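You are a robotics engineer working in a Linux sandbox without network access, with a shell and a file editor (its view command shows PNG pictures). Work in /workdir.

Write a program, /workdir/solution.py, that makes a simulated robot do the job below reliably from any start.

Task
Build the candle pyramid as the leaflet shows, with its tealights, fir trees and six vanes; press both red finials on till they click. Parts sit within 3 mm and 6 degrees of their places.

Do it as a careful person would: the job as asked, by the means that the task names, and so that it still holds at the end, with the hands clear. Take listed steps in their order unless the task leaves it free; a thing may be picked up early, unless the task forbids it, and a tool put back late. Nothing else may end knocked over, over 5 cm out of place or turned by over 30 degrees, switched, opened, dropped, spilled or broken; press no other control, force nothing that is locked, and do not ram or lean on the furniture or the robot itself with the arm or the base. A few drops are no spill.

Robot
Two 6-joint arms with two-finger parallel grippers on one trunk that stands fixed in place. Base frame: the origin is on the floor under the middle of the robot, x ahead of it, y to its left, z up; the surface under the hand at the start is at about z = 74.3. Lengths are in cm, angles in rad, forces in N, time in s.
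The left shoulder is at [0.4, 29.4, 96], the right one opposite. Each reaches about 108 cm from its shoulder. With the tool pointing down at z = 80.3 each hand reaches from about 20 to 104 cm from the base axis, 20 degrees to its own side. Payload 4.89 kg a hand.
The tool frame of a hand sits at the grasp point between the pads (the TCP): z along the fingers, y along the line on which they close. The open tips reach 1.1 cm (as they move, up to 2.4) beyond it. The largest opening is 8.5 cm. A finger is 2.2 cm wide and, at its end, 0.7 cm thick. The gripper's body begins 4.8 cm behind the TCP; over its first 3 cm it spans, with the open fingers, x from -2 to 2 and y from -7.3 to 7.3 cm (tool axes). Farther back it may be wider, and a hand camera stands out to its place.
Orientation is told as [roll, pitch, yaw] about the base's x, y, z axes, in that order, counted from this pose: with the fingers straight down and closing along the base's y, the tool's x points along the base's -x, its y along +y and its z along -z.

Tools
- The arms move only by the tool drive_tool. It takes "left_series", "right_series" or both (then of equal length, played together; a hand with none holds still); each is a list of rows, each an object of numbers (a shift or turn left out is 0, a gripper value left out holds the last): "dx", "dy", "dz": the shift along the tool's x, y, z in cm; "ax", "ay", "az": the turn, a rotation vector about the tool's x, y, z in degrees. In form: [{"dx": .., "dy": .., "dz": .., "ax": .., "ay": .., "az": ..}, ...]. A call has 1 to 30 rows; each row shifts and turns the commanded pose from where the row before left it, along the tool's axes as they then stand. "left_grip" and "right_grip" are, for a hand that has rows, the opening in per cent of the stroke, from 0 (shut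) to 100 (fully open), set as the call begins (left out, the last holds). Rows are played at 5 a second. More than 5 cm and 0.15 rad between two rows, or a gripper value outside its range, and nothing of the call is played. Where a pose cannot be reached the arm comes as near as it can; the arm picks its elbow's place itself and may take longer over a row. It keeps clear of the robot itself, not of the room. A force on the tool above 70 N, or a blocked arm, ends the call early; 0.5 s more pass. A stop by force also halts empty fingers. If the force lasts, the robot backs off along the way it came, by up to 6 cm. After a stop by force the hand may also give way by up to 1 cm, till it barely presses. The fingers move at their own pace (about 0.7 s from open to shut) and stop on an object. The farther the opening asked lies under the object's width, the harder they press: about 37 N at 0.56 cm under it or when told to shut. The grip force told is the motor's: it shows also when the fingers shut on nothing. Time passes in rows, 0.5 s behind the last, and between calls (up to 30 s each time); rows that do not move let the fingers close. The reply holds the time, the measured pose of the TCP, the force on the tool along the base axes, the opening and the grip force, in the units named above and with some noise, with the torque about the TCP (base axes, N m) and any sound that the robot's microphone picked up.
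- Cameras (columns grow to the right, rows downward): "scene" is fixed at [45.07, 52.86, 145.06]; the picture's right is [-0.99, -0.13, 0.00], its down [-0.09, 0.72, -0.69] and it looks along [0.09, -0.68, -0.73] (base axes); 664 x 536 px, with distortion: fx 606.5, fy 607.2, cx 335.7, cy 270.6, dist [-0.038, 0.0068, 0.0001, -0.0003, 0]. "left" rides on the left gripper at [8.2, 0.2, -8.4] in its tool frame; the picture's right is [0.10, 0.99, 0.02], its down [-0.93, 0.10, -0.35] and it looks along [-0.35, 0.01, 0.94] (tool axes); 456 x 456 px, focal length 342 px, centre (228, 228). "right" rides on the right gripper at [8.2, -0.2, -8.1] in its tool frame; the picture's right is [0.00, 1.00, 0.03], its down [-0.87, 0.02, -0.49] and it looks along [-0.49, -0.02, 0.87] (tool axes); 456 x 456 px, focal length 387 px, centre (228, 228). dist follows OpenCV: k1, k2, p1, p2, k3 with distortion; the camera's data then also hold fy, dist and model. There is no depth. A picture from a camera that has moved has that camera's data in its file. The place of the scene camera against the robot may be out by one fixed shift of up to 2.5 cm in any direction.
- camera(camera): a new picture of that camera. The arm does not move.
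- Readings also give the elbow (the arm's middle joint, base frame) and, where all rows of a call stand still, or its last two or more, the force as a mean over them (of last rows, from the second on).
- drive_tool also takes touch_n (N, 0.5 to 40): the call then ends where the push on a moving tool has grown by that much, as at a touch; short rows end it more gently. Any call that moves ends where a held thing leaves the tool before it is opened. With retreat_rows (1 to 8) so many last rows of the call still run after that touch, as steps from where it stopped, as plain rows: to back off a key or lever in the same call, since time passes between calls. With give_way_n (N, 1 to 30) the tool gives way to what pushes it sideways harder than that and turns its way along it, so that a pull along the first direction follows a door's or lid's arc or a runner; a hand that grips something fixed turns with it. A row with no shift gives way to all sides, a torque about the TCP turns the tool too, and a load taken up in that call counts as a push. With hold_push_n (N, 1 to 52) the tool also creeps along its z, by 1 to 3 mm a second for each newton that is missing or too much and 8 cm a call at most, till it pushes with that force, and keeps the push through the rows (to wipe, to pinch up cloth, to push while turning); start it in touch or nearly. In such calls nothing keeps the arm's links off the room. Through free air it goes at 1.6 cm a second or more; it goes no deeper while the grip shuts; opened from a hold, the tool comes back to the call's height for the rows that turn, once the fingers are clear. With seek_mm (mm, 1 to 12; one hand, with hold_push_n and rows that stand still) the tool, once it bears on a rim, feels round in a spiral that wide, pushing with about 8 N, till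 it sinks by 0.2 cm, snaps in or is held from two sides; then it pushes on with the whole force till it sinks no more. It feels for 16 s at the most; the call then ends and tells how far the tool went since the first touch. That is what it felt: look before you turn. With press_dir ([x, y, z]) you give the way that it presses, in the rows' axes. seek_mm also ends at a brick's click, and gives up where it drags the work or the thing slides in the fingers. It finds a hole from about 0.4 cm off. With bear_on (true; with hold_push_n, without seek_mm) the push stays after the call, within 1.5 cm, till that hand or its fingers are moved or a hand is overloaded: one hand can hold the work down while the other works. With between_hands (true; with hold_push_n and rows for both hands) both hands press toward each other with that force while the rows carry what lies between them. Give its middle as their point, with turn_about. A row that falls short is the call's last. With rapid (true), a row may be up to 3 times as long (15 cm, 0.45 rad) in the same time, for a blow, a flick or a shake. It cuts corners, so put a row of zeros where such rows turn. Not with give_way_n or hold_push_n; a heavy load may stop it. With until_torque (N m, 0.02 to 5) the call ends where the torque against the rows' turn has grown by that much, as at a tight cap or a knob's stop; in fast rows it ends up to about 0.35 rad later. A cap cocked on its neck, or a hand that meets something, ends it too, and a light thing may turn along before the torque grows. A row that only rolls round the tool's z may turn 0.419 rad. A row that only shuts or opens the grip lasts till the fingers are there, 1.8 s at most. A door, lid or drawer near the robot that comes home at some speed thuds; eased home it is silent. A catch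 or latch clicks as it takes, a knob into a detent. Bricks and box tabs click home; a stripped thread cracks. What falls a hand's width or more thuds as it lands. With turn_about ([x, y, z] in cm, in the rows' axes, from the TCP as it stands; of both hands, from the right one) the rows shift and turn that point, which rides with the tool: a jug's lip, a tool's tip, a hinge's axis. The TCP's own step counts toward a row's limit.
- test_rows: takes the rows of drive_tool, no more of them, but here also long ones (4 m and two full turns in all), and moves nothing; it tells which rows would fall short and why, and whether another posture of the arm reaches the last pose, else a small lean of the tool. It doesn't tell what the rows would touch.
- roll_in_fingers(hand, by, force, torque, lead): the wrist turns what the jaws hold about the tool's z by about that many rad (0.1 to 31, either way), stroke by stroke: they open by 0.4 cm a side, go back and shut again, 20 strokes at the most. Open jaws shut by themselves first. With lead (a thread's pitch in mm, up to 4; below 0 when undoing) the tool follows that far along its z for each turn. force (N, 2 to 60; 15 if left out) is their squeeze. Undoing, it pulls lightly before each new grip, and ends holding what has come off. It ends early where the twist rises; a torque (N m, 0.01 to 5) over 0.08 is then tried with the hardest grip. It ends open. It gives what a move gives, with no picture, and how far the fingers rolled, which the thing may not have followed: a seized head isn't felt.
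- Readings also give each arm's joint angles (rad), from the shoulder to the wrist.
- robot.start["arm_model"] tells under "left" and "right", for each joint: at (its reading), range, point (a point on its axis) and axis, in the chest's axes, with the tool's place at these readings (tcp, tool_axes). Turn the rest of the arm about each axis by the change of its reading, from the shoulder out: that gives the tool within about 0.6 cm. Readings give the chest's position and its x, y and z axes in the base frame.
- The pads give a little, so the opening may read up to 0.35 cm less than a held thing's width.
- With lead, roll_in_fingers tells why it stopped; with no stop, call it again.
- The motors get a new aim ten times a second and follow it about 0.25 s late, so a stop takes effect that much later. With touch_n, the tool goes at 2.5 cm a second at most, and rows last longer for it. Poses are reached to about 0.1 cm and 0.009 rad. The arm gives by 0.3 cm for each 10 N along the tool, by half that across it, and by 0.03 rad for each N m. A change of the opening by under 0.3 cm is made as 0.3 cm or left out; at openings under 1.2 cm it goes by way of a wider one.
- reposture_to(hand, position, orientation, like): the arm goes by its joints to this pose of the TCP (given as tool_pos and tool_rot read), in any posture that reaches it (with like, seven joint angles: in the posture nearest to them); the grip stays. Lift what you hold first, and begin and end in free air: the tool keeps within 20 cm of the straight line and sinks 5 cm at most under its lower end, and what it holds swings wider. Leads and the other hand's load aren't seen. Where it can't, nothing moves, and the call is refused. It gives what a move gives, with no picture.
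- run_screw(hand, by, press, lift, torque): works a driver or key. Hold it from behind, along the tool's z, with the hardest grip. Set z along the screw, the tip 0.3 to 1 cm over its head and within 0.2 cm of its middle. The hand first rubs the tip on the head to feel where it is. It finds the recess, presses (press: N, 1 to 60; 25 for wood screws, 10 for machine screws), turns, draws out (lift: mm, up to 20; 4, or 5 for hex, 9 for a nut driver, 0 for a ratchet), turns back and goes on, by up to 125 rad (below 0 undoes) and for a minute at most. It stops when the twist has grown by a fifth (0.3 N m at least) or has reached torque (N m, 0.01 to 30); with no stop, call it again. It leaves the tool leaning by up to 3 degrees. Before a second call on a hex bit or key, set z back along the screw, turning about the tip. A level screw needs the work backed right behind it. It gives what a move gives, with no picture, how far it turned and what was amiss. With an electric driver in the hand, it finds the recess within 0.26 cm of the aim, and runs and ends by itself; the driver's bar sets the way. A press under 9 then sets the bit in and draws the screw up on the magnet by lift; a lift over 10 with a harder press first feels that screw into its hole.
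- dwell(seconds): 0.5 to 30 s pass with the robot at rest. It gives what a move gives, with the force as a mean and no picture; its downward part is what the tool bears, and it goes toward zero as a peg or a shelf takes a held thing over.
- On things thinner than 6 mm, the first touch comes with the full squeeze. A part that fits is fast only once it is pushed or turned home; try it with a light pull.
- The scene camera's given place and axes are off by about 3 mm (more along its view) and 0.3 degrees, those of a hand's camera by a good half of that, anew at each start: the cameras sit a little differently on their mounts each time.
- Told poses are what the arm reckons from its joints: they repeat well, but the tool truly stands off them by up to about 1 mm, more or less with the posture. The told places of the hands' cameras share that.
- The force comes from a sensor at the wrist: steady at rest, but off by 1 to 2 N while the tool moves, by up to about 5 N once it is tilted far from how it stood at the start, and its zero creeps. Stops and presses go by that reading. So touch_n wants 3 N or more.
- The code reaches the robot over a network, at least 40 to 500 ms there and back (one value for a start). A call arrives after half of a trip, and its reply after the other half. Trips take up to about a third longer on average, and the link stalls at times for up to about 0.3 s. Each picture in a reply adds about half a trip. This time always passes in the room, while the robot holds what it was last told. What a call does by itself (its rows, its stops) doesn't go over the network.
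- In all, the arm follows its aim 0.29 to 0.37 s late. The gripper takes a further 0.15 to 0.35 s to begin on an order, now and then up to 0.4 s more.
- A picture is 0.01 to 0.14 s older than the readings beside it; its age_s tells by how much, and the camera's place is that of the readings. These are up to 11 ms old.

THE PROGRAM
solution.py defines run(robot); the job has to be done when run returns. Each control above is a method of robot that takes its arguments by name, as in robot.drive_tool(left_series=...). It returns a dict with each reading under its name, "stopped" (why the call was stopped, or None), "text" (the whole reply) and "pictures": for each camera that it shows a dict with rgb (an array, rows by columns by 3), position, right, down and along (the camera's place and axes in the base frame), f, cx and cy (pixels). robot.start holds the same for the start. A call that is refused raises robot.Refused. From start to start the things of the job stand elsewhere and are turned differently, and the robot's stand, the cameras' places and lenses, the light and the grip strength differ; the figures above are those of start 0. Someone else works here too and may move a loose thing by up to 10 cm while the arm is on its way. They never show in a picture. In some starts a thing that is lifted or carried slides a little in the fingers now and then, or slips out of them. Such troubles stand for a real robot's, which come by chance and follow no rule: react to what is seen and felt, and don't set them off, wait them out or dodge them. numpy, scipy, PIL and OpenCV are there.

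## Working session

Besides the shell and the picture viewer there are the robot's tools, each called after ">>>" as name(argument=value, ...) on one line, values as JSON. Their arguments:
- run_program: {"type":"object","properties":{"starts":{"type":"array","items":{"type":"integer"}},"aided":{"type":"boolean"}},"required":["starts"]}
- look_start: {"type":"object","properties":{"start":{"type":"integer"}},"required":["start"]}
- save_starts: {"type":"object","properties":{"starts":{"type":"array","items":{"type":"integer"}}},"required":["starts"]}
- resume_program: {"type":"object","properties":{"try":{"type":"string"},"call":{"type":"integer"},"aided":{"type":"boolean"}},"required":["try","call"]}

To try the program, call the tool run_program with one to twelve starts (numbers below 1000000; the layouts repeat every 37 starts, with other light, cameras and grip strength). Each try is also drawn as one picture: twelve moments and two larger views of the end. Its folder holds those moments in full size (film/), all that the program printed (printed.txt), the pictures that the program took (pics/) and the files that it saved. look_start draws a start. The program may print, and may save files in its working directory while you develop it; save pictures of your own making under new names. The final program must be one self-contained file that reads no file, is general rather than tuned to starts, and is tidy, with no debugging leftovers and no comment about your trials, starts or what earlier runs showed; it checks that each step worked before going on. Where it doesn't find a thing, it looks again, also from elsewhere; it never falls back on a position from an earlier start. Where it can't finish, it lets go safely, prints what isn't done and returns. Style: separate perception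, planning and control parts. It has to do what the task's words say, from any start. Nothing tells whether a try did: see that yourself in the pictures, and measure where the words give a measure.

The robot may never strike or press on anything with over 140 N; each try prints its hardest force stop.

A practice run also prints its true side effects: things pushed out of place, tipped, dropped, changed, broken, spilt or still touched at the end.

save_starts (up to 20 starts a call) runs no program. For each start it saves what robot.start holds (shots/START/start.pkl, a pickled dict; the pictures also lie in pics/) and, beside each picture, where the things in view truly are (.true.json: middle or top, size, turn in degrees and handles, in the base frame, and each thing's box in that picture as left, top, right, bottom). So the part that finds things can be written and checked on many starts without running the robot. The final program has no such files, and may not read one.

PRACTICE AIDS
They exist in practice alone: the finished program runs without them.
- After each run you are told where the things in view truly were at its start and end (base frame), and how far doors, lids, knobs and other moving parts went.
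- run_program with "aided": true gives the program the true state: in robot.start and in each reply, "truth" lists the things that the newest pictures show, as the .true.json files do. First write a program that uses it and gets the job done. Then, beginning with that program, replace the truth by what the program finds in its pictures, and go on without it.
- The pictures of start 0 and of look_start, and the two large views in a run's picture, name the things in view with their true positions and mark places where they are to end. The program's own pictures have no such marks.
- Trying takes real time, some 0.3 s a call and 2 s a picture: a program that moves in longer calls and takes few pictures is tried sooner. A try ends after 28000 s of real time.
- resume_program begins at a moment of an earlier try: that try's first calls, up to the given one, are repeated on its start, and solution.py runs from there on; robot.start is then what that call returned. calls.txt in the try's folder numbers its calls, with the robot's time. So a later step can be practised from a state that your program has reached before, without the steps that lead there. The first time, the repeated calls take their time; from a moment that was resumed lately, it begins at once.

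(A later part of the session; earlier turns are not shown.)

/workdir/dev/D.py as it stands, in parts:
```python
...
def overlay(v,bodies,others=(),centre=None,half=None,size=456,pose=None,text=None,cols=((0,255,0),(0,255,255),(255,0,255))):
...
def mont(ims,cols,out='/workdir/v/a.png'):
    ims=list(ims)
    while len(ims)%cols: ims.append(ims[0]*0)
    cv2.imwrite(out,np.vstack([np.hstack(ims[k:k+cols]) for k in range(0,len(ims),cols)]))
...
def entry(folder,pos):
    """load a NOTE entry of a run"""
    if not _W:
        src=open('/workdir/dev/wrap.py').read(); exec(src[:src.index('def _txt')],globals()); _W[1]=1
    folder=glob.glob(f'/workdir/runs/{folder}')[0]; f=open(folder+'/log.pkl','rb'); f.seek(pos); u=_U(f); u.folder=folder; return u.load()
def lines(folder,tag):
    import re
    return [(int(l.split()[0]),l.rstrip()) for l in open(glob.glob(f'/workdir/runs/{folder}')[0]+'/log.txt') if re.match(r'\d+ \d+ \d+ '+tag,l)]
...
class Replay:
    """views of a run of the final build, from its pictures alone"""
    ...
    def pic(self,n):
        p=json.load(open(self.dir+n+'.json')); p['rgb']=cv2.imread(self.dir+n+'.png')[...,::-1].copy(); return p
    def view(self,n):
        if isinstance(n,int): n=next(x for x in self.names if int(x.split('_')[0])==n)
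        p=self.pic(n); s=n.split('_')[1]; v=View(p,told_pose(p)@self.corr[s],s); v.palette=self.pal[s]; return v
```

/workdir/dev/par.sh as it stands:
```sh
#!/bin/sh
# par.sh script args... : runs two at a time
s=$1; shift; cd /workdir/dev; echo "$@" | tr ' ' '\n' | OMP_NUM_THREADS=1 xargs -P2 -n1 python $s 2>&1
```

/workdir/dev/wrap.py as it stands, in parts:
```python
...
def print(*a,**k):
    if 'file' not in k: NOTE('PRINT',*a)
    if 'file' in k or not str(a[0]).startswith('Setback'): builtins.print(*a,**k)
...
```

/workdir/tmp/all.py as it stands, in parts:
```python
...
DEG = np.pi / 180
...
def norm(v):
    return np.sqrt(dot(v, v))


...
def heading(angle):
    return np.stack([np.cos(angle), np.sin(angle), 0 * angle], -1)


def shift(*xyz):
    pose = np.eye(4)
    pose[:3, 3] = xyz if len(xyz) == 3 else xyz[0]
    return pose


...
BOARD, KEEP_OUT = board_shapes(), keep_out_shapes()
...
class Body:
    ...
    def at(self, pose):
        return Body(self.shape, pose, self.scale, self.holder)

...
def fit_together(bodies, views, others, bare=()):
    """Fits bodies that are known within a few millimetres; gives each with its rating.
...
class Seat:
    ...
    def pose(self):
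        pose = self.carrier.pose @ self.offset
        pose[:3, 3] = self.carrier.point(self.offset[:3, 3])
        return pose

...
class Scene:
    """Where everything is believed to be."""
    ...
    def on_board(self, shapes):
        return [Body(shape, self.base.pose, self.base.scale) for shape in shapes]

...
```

View /workdir/v/a.png

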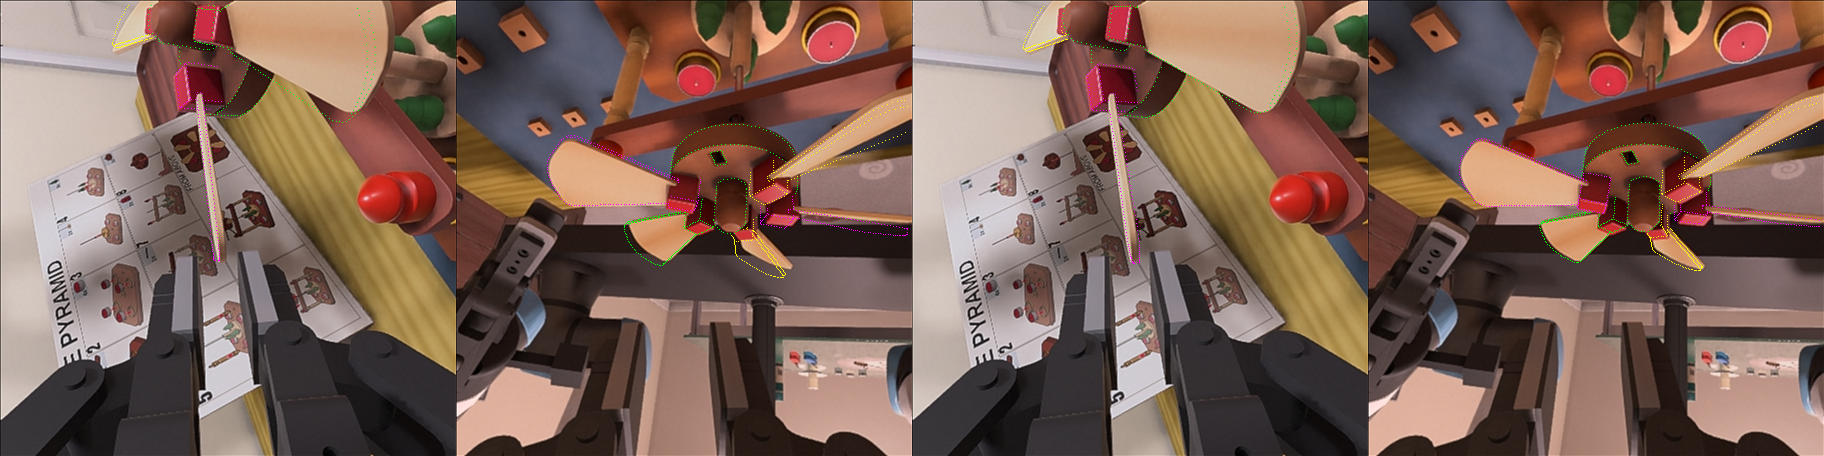

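```bash
cd /workdir/dev && cat > t.py <<'E'
from D import *
R=Replay('032_start452'); b=R.base; sc=Scene(b); print(np.arctan2(b.pose[1,0],b.pose[0,0])/DEG)
mont([overlay(R.view(n),[b]+sc.on_board(BOARD),size=380,text=str(n),cols=((0,255,0),)) for n in (935,952,958,962,967,970,984,990)],4)
E
OMP_NUM_THREADS=1 python t.py
```

```text
-78.10296625013143
```

View /workdir/v/a.png

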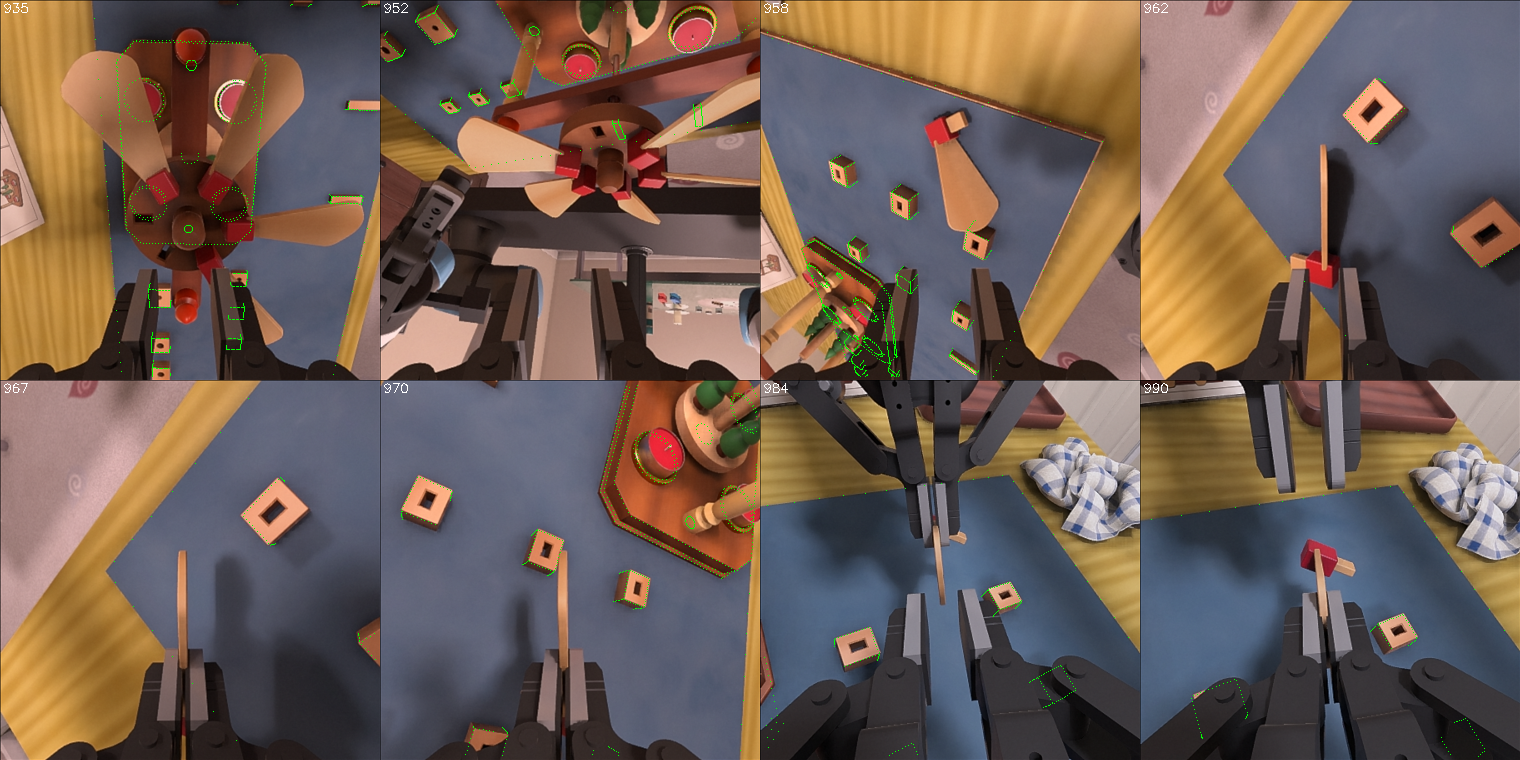

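```bash
cd /workdir/dev && cat > t.py <<'E'
from D import *
R=Replay('032_start452'); b=R.base; sc=Scene(b)
s0=R.pic('000_scene')['rgb']
R.dir='/workdir/runs/033_start452/pics/'
s1=R.pic('1001_scene')['rgb']
T=[overlay(R.view(n),[b]+sc.on_board(BOARD),size=536,text=str(n),cols=((0,255,0),)) for n in ('1000_right','1002_left')]
cv2.imwrite('/workdir/v/a.png',np.hstack(T+[(s0//2+s1//2)[...,::-1]]))
E
OMP_NUM_THREADS=1 python t.py; grep -c . ../runs/*/log.txt | head -0; grep -h "^[0-9]* [0-9]* [0-9]* pyramid" ../runs/*/log.txt | cut -c1-100 | head -20; grep -l "^[0-9]* [0-9]* [0-9]* pyramid" ../runs/*/log.txt
```

```text
1500566 747 1248 pyramid 0.42 0.07
1521312 782 1300 pyramid 0.43 0.06
1610923 874 1445 pyramid 0.45 0.09
1622567 900 1490 pyramid 0.46 0.02
1634211 926 1536 pyramid 0.45 0.02
../runs/024_start28/log.txt
```

View /workdir/v/a.png

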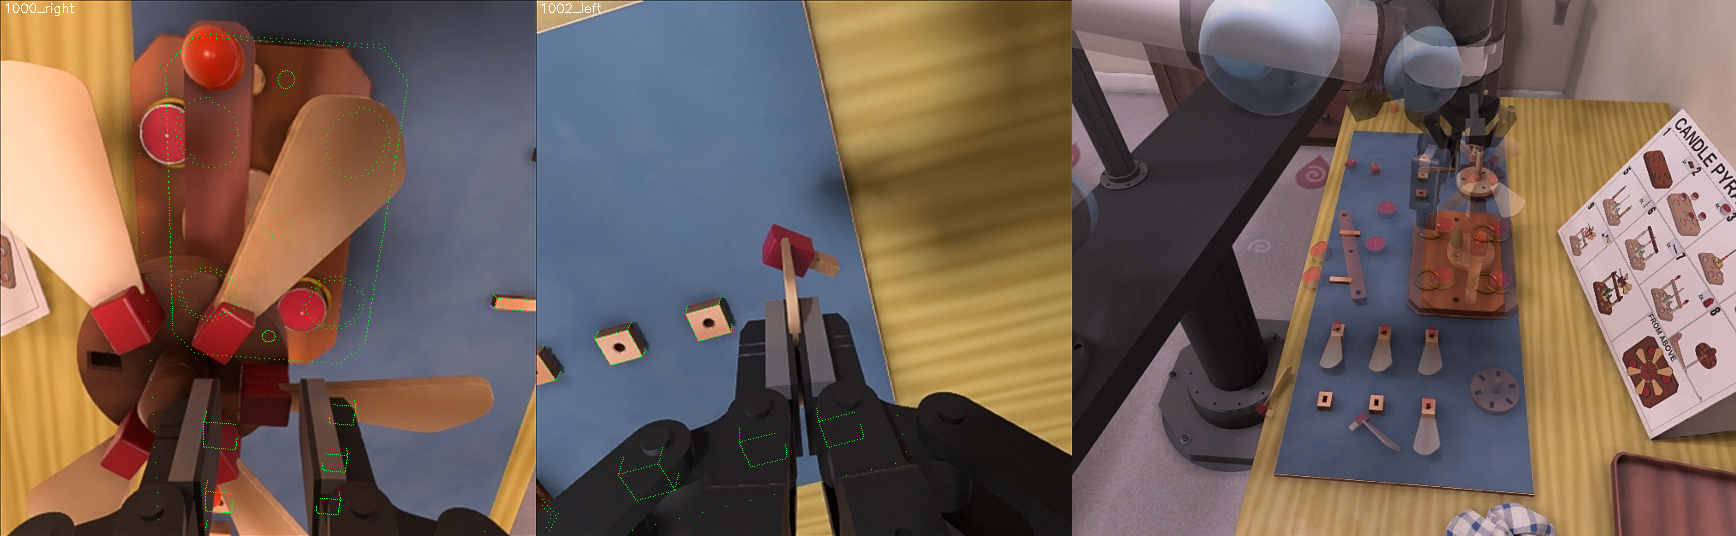

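```bash
cd /workdir && grep -n "base\.pose\|base\.point\|base\.scale\|ground_height\|headroom\|scene\.base\b\|self\.base\b\|ground=" src/*.py | grep -v "^src/80\|^src/45\|^src/40" | cut -c1-170; sed -n 118,143p src/30_fit.py; grep -n "^MAT\|TABLE_Z\b.*=\|TABLE_EDGE" src/20_models.py | head; cat src/00_head.py; sed -n 46,171p src/55_routes.py
```

```text
src/20_models.py:137:def ground_height(x, y, inset=0.0):
src/30_fit.py:123:    def headroom(self, points):
src/30_fit.py:126:        return self.scale * (z - ground_height(x, y, 0.3))
src/30_fit.py:217:    def __init__(self, unknown, views, others=(), mounts=None, jitter=FIXED, ground=None):
src/30_fit.py:274:            depth = -self.ground.headroom(points)
src/55_routes.py:55:    inward = scene.base.pose[:3, 1]
src/55_routes.py:63:    over_board = local(scene.base.pose, scattered[90:, :3])
src/55_routes.py:65:    scattered[90:, :3] = apply(scene.base.pose, over_board)
src/60_grasps.py:220:            choices = free_grasps(Body(SHAPES[kind], grasp.held, scene.base.scale), grasp.width)
src/60_grasps.py:244:    jam = np.maximum(-np.minimum(room, scene.base.headroom(moved).min(-1)), 0)
src/60_grasps.py:285:    places = scene.base.point(lattice((-30, -20, 0, 20, 30), (-27, -20, -13, -5), (8, 14, 22, 36)))
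src/65_matings.py:66:    part, base = hand.load, scene.base
src/65_matings.py:67:    spots = base.point(lattice(range(-34, 35, 2), range(-19, 8, 2), [MAT_Z]))
src/70_control.py:105:        waiting = tool_pose(self.scene.base.point(-36 * hand.kinematics.mirror[1], -14, 14), np.zeros(3))
        return near

    def hides(self, points, view, grow=0.08):
        return self.screens(points, view.eye, grow, self.parent(view))

    def headroom(self, points):
        """For the base plate: how far points are above the ground."""
        x, y, z = np.moveaxis(local(self.pose, points) / self.scale, -1, 0)
        return self.scale * (z - ground_height(x, y, 0.3))

    def distance(self, points):
        return self.scale * self.shape.distance(local(self.pose, points) / self.scale)


def visible_outline(body, view, others):
    pose = body.parent(view) @ body.pose
    outline = body.shape.outline(local(pose, view.eye) / body.scale)
    points = apply(pose, body.scale * outline.points)
    keep = view.shows(view.project(points), 4)
    for other in others:
        if other is not body and keep.any():
            keep[keep] = ~other.hides(points[keep], view)
    for finger in view.fingers:
        if keep.any():
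            keep[keep] = ~finger.hides(points[keep], view, 0.12)
    return outline[keep]
22:MAT, MAT_Z, TABLE_Z, TABLE_EDGE = (-39.45, 39.45, -24.0, 10.5), -1.9, -2.8, -28
119:    return ([Shape([box(*MAT, TABLE_Z, MAT_Z, FELT)], spacing=2.0)]
133:UNSURVEYED = [Shape([box(-48, right, -28, 16, TABLE_Z, top)], spacing=5.0) for right, top in ((-10, 20), (50, 5))]
"""Builds the candle pyramid: tealights, turntable, trees, posts, crossbar, finials, hub, vanes.

Sections: geometry, part models, perception, planning, control, and the job itself.
Lengths are in cm, angles in rad, poses are 4 x 4 matrices in the robot's base frame.
"""
import itertools
import time
from dataclasses import dataclass, replace
from functools import cached_property, lru_cache

import cv2
import numpy as np
from scipy import ndimage
from scipy.sparse.csgraph import dijkstra
from scipy.spatial.transform import Rotation

def cheapest(costs, acceptable, limit=400):
    """The index of the cheapest finite cost that passes the test, or None."""
    order = np.argsort(costs)[:limit]
    return next((k for k in order if np.isfinite(costs[k]) and acceptable(k)), None)


def stepping_stones(hand, goal, scene):
    """Poses by which a route may go: its two ends, the way that the hand came, and others round them."""
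    kinematics, ends = hand.kinematics, [hand.pose, goal]
    inward = scene.base.pose[:3, 1]
    exits = [shift(rise * EZ + aside) @ pose for pose in ends for rise in (0, 4, 10, 18, 28)
             for aside in (0, -7 * pose[:3, 2], 9 * inward, 16 * unit((hand.rest - pose)[:3, 3] * [1, 1, 0]))][1:]
    anchors = np.array([kinematics.coordinates(pose) for pose in (*ends, hand.rest)])
    chance = np.random.default_rng(len(hand.trail))
    shares = chance.dirichlet([0.4, 0.4, 0.25], (2, 200 if hand.load else 90))
    scattered = np.c_[shares[0] @ anchors[:, :4], shares.mean(0) @ anchors[:, 4:]]
    scattered += chance.normal((0, 0, 7, 0, 0, 0, 0), (8, 8, 7, 0, 0.2, 0.2, 0.3), scattered.shape)
    over_board = local(scene.base.pose, scattered[90:, :3])
    over_board[:, 1:] = chance.uniform((-17, 4), (-2, 22), (len(over_board), 2))
    scattered[90:, :3] = apply(scene.base.pose, over_board)
    return np.array([*ends, hand.rest, *exits, *hand.trail[-60::3], *kinematics.poses(scattered)])


def leg_costs(hand, stones, scene):
    """The seconds from each stone to each other; with a load they count more where a fall would be bad."""
    seconds = np.array([0.3 + hand.kinematics.travel(stone, stones) for stone in stones])
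    if hand.load:
        places = carried(stones, hand.load.middle[None])
        seconds *= 1 + np.mean([scene.fall_cost(k * places + (1 - k) * places[:, 0]) for k in (0.15, 0.5, 0.85)], 0)
    return seconds


def open_ways(lengths, is_open):
    """Ways from node 0 to node 1 of a graph, the shortest first; legs are tested only when needed."""
    for _ in range(900):
        previous = dijkstra(lengths, indices=1, return_predecessors=True)[1]
        way = [0]
        while previous[way[-1]] >= 0:
            way.append(previous[way[-1]])
        if way[-1] != 1:
            return
        legs = list(zip(way, way[1:]))
        shut = [leg for leg in legs if not is_open(*leg)]
        if not shut:
            yield way
        for first, second in shut or [legs[len(legs) // 2]]:
            lengths[first, second] = lengths[second, first] = np.inf


def paced(start, poses, gaps):
    """The poses with more rows between them where they pass close to things, so that the arm cuts no corners."""
    counts = np.interp(ndimage.minimum_filter1d(gaps, 3), (1.5, 5), (3, 1))
    clock, poses = np.r_[0, np.cumsum(counts)], [start, *poses, poses[-1]]
    places = np.interp(np.linspace(0, clock[-1], int(np.ceil(clock[-1])) + 1)[1:], clock, np.arange(len(clock)))
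    return np.array([blend(poses[int(place)], poses[int(place) + 1], place % 1) for place in places])


def free_routes(hand, goal, scene, crowd, opening):
    """Routes to the goal that keep clear of the scene and of the crowd (spheres), the roomiest first.

    The pyramid gets a wider berth. Near its ends a route may be as close to things as the ends are.
    """
    def gaps_at(centres):
        return np.min([clearances(others, centres, radii), clearances(built, centres, radii, 6.0) / berth,
                       sphere_gaps(centres, radii, *crowd) - 1], 0)

    def roomy(centres, margin):
        allowed = [gaps - 0.15 + 0.15 * np.maximum(norm(centres - end) - 2, 0) for end, gaps in zip(ends, end_gaps)]
        return (gaps_at(centres) >= np.minimum(np.minimum(*allowed), margin)).all(1)

    def is_free(start, poses, margin):
        if kinematics.slack(poses).min() < least_slack:
            return False
        rows = hand.spheres([start, *poses], opening)[0]
        return all(roomy(centres, margin).all()
                   for centres in (rows[1::3], rows, (rows[:-1] + 2 * rows[1:]) / 3, (2 * rows[:-1] + rows[1:]) / 3))

    kinematics, built = hand.kinematics, scene.built()
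    others = scene.obstacles(*built)
    least_slack = min(kinematics.slack(hand.pose)[0] - 0.02, 0)
    ends, radii = hand.spheres([hand.pose, goal], opening)
    if (sphere_gaps(ends[1], radii, *crowd) < np.where(radii > 3, 2.5, 1.5)).any():
        return
    for margin, berth in ((1.8, 2.0), (1.2, 1.4), (0.6, 1.0)):
        stones, end_gaps = stepping_stones(hand, goal, scene), gaps_at(ends)
        usable = (kinematics.slack(stones) > 0.03) & roomy(hand.spheres(stones, opening)[0], margin + 0.6)
        stones = stones[usable | (np.arange(len(stones)) < 2)]
        is_open = lru_cache(maxsize=None)(lambda i, j: is_free(stones[i], kinematics.route(stones[[i, j]]), margin))
        for way in open_ways(leg_costs(hand, stones, scene), is_open):
            poses = kinematics.route(stones[way])
            if not is_free(hand.pose, poses, 0.7 * margin):
                poses = np.vstack([kinematics.route(stones[list(leg)]) for leg in zip(way, way[1:])])
            NOTE("route", hand.side, margin, len(poses))
            yield paced(hand.pose, poses, clearances(scene.things(), *hand.spheres(poses, opening), 5.0).min(1))


def toward(direction, spin=0.0, weight=0.0):
    """A penalty for vantages that wants the camera in a direction from its target, and maybe a wrist spin."""
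    return lambda directions, angles: 20 * angle_between(directions, direction) + weight * abs(angles[:, 2] - spin)


def vantages(hand, target, distance, penalty, obstacles, crowd, sees=None):
    """Free tool poses that aim the hand's camera at the target, the best first.

    penalty(directions, angles) rates the directions from the target to the camera and the
    wrist's angles, in seconds; sees(eye) may reject a place whose view is blocked.
    """
    kinematics = hand.kinematics
    swing = kinematics.solve(tool_pose(target, np.zeros(3)))[0, 0]
    grid = lattice(range(-80, 41, 10), range(-45, 46, 15), range(-150, 151, 30), (1.0, 1.2, 1.5))
    angles, stretch = grid[:, :3] * DEG, grid[:, 3]
    poses = kinematics.poses(np.c_[np.zeros((len(grid), 3)), np.full(len(grid), swing), angles])
    cameras = poses @ hand.mount
    directions = -unit(cameras[:, :3, 2] - 0.12 * cameras[:, :3, 1])
    eyes = target + directions * distance * stretch[:, None]
    poses[:, :3, 3] = eyes - cameras[:, :3, 3]
    centres, radii = hand.spheres(poses)
    arms = [(each[:, sizes > 3], sizes[sizes > 3]) for each, sizes in ((centres, radii), crowd)]
    crossing = 2 - sphere_gaps(arms[0][0] * [1, 1, 0], arms[0][1], arms[1][0] * [1, 1, 0], arms[1][1]).min(1)
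    costs = penalty(directions, angles) + kinematics.travel(hand.pose, poses) + 8 * (stretch - 1) + crossing.clip(0)
    costs[(kinematics.slack(poses) < 0.12) | (sphere_gaps(*arms[0], *arms[1]).min(1) < 6)] = np.inf
    for k in np.argsort(costs):
        if (np.isfinite(costs[k]) and sphere_gaps(centres[k], radii, *crowd).min() > 4
                and clearances(obstacles, centres[k], radii).min() > 2.5 and (sees is None or sees(eyes[k]))):
            yield poses[k]
            costs[directions @ directions[k] > 0.96] = np.inf
```

```bash
cd /workdir/dev && grep -h "no longer where\|is not where\|is not seen" ../runs/0{2,3}*/log.txt ../runs/03[12]*/printed.txt | cut -c1-100 | head -40; cat > t.py <<'E'
from D import *
rng=np.random.default_rng(0); out={}
for F in sys.argv[1:]:
    for pos,l in lines(F,'refit'):
        e=entry(F,pos); V,B,O=e[2],e[3],e[5]
        if len(B)<2 or len(V)<3: continue
        B=[f for f,_ in e[4]]; t=B[1]; r=[e[4][1][1]]
        for d in (1,2.4,6):
            S=shift(d*heading(rng.uniform(0,7)))
            if t.kind=='base' and d>1: S=shift(d*t.pose[:3,rng.integers(2)]*rng.choice([-1,1]))
            O2=[o.at(S@o.pose) if not o.holder and norm((o.middle-t.middle)[:2])<11 else o for o in O]
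            f,x=fit_together([B[0],t.at(S@t.pose)],V,O2)[1]; r.append(x if norm(f.middle-t.middle)>.3 else -1)
        out.setdefault(t.kind,[]).append(r)
for k,v in out.items():
    v=np.array(v); print(sys.argv[1],k,'true min',np.sort(v[:,0])[:3].round(2),'shifted max',[np.sort(v[:,j])[-2:].round(2) for j in (1,2,3)])
E
ls ../runs | tail -32 | tr '\n' ' '; ./par.sh t.py $(ls ../runs | grep "^02[78]" | head -8)
```

```text
167141 97 171 PRINT Setback: a tealight is no longer where it was.
1231001 622 1056 PRINT Setback: a hub is no longer where it was.
1167926 530 888 PRINT Setback: a hub is no longer where it was.
1234574 547 1008 PRINT Setback: a vane is not where it was.
318282 159 273 PRINT Setback: a tealight is not where it was.
1368390 617 1174 PRINT Setback: a vane is no longer where it was.
246575 132 241 PRINT Setback: a tealight is no longer where it was.
1262433 572 1056 PRINT Setback: a vane is not where it was.
1269973 570 920 PRINT Setback: a vane is not where it was.
1294776 604 1143 PRINT Setback: a vane is no longer where it was.
1231530 545 985 PRINT Setback: a vane is not where it was.
200466 210 440 PRINT Setback: a tealight is no longer where it was.
260139 282 592 PRINT Setback: a tealight is no longer where it was.
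260210 282 592 PRINT Stopped: a tealight is no longer where it was. Not done: 4 x tealight, 1 x turn
1500498 734 1230 PRINT Setback: the place of the vane is not seen.
1521244 769 1280 PRINT Setback: the place of the vane is not seen.
1543318 804 1334 PRINT Setback: a vane is not where it was.
1610855 861 1428 PRINT Setback: the place of the vane is not seen.
1622499 887 1472 PRINT Setback: the place of the vane is not seen.
1634143 913 1519 PRINT Setback: the place of the vane is not seen.
864118 390 742 PRINT Setback: a post is not where it was.
179901 132 242 PRINT Setback: a tealight is not where it was.
583981 280 523 PRINT Setback: a finial is no longer where it was.
89379 60 112 PRINT Setback: a tealight is no longer where it was.
197912 122 226 PRINT Setback: a finial is no longer where it was.
635257 317 580 PRINT Setback: a finial is no longer where it was.
1246841 577 1179 PRINT Setback: a vane is no longer where it was.
483353 265 561 PRINT Setback: a turntable is no longer where it was.
1032942 558 1053 PRINT Setback: a hub is no longer where it was.
1086466 607 1136 PRINT Setback: a vane is no longer where it was.
1278216 768 1409 PRINT Setback: a crossbar is not where it was.
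336519 164 280 PRINT Setback: a crossbar is no longer where it was.
026_start4 027_start12 027_start26 027_start27 027_start28 027_start3 027_start4 028_start18 028_start19 028_start20 028_start25 028_start35 028_start36 029_start20 029_start28 030_start0 030_start1 030_start19 030_start2 030_start20 031_start41 031_start49 031_start56 031_start57 032_start339 032_start452 032_start52 032_start565 032_start679 032_start68 033_start452 034_start452 027_start12 base true min [0.51 0.57 0.57] shifted max [array([0.33, 0.36]), array([0.24, 0.25]), array([0.16, 0.18])]
027_start12 turntable true min [0.57 0.61 0.61] shifted max [array([0.25, 0.27]), array([0.13, 0.14]), array([0.11, 0.11])]
027_start12 post true min [0.48 0.5  0.52] shifted max [array([0.17, 0.19]), array([0.08, 0.09]), array([0.07, 0.09])]
027_start12 hub true min [0.53 0.54 0.54] shifted max [array([0.28, 0.3 ]), array([0.13, 0.14]), array([0.07, 0.09])]
027_start26 base true min [0.44 0.47 0.51] shifted max [array([0.25, 0.37]), array([0.21, 0.21]), array([0.16, 0.16])]
027_start26 turntable true min [0.47 0.49 0.56] shifted max [array([0.26, 0.29]), array([0.1 , 0.15]), array([0.09, 0.14])]
027_start26 post true min [0.33 0.42 0.44] shifted max [array([0.15, 0.21]), array([0.09, 0.13]), array([0.11, 0.13])]
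027_start26 hub true min [0.45 0.46 0.47] shifted max [array([0.28, 0.29]), array([0.11, 0.11]), array([0.07, 0.08])]
027_start27 base true min [0.44 0.45 0.5 ] shifted max [array([0.27, 0.3 ]), array([0.22, 0.24]), array([0.15, 0.15])]
027_start27 turntable true min [0.54 0.55 0.55] shifted max [array([0.28, 0.32]), array([0.12, 0.18]), array([0.09, 0.1 ])]
027_start27 post true min [0.41 0.43 0.44] shifted max [array([0.19, 0.26]), array([0.11, 0.11]), array([0.08, 0.12])]
027_start27 hub true min [0.45 0.45 0.46] shifted max [array([0.16, 0.17]), array([0.09, 0.1 ]), array([0.06, 0.06])]
027_start28 base true min [0.51 0.52 0.53] shifted max [array([0.31, 0.34]), array([0.22, 0.25]), array([0.15, 0.16])]
027_start28 turntable true min [0.57 0.59 0.61] shifted max [array([0.23, 0.27]), array([0.11, 0.19]), array([0.08, 0.09])]
027_start28 post true min [0.41 0.47 0.52] shifted max [array([0.26, 0.36]), array([0.09, 0.12]), array([0.1 , 0.12])]
027_start28 hub true min [0.49 0.51 0.52] shifted max [array([0.25, 0.25]), array([0.09, 0.09]), array([0.06, 0.07])]
027_start3 base true min [0.45 0.46 0.49] shifted max [array([0.36, 0.37]), array([0.21, 0.22]), array([0.16, 0.2 ])]
027_start3 turntable true min [0.54 0.61 0.62] shifted max [array([0.3 , 0.31]), array([0.09, 0.1 ]), array([0.08, 0.09])]
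027_start3 post true min [0.47 0.48 0.51] shifted max [array([0.19, 0.3 ]), array([0.09, 0.1 ]), array([0.08, 0.11])]
027_start3 hub true min [0.48 0.48 0.49] shifted max [array([0.22, 0.27]), array([0.11, 0.13]), array([0.05, 0.05])]
027_start4 base true min [0.49 0.49 0.51] shifted max [array([0.38, 0.41]), array([0.25, 0.25]), array([0.18, 0.18])]
027_start4 turntable true min [0.52 0.54 0.58] shifted max [array([0.27, 0.28]), array([0.1 , 0.16]), array([0.08, 0.15])]
027_start4 post true min [0.46 0.48 0.48] shifted max [array([0.17, 0.19]), array([0.1, 0.1]), array([0.06, 0.07])]
027_start4 hub true min [0.5  0.51 0.52] shifted max [array([0.28, 0.3 ]), array([0.12, 0.12]), array([0.07, 0.07])]
028_start19 base true min [0.5  0.5  0.51] shifted max [array([0.27, 0.28]), array([0.19, 0.2 ]), array([0.12, 0.15])]
028_start19 turntable true min [0.59 0.61] shifted max [array([0.15, 0.16]), array([0.07, 0.08]), array([0.05, 0.05])]
028_start18 base true min [0.52 0.53 0.54] shifted max [array([0.29, 0.34]), array([0.22, 0.23]), array([0.19, 0.22])]
028_start18 turntable true min [0.59 0.6  0.62] shifted max [array([0.21, 0.26]), array([0.12, 0.15]), array([0.08, 0.08])]
028_start18 post true min [0.41 0.43 0.47] shifted max [array([0.24, 0.28]), array([0.09, 0.12]), array([0.06, 0.1 ])]
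028_start18 hub true min [0.49 0.5  0.52] shifted max [array([0.25, 0.3 ]), array([0.12, 0.13]), array([0.06, 0.09])]
```

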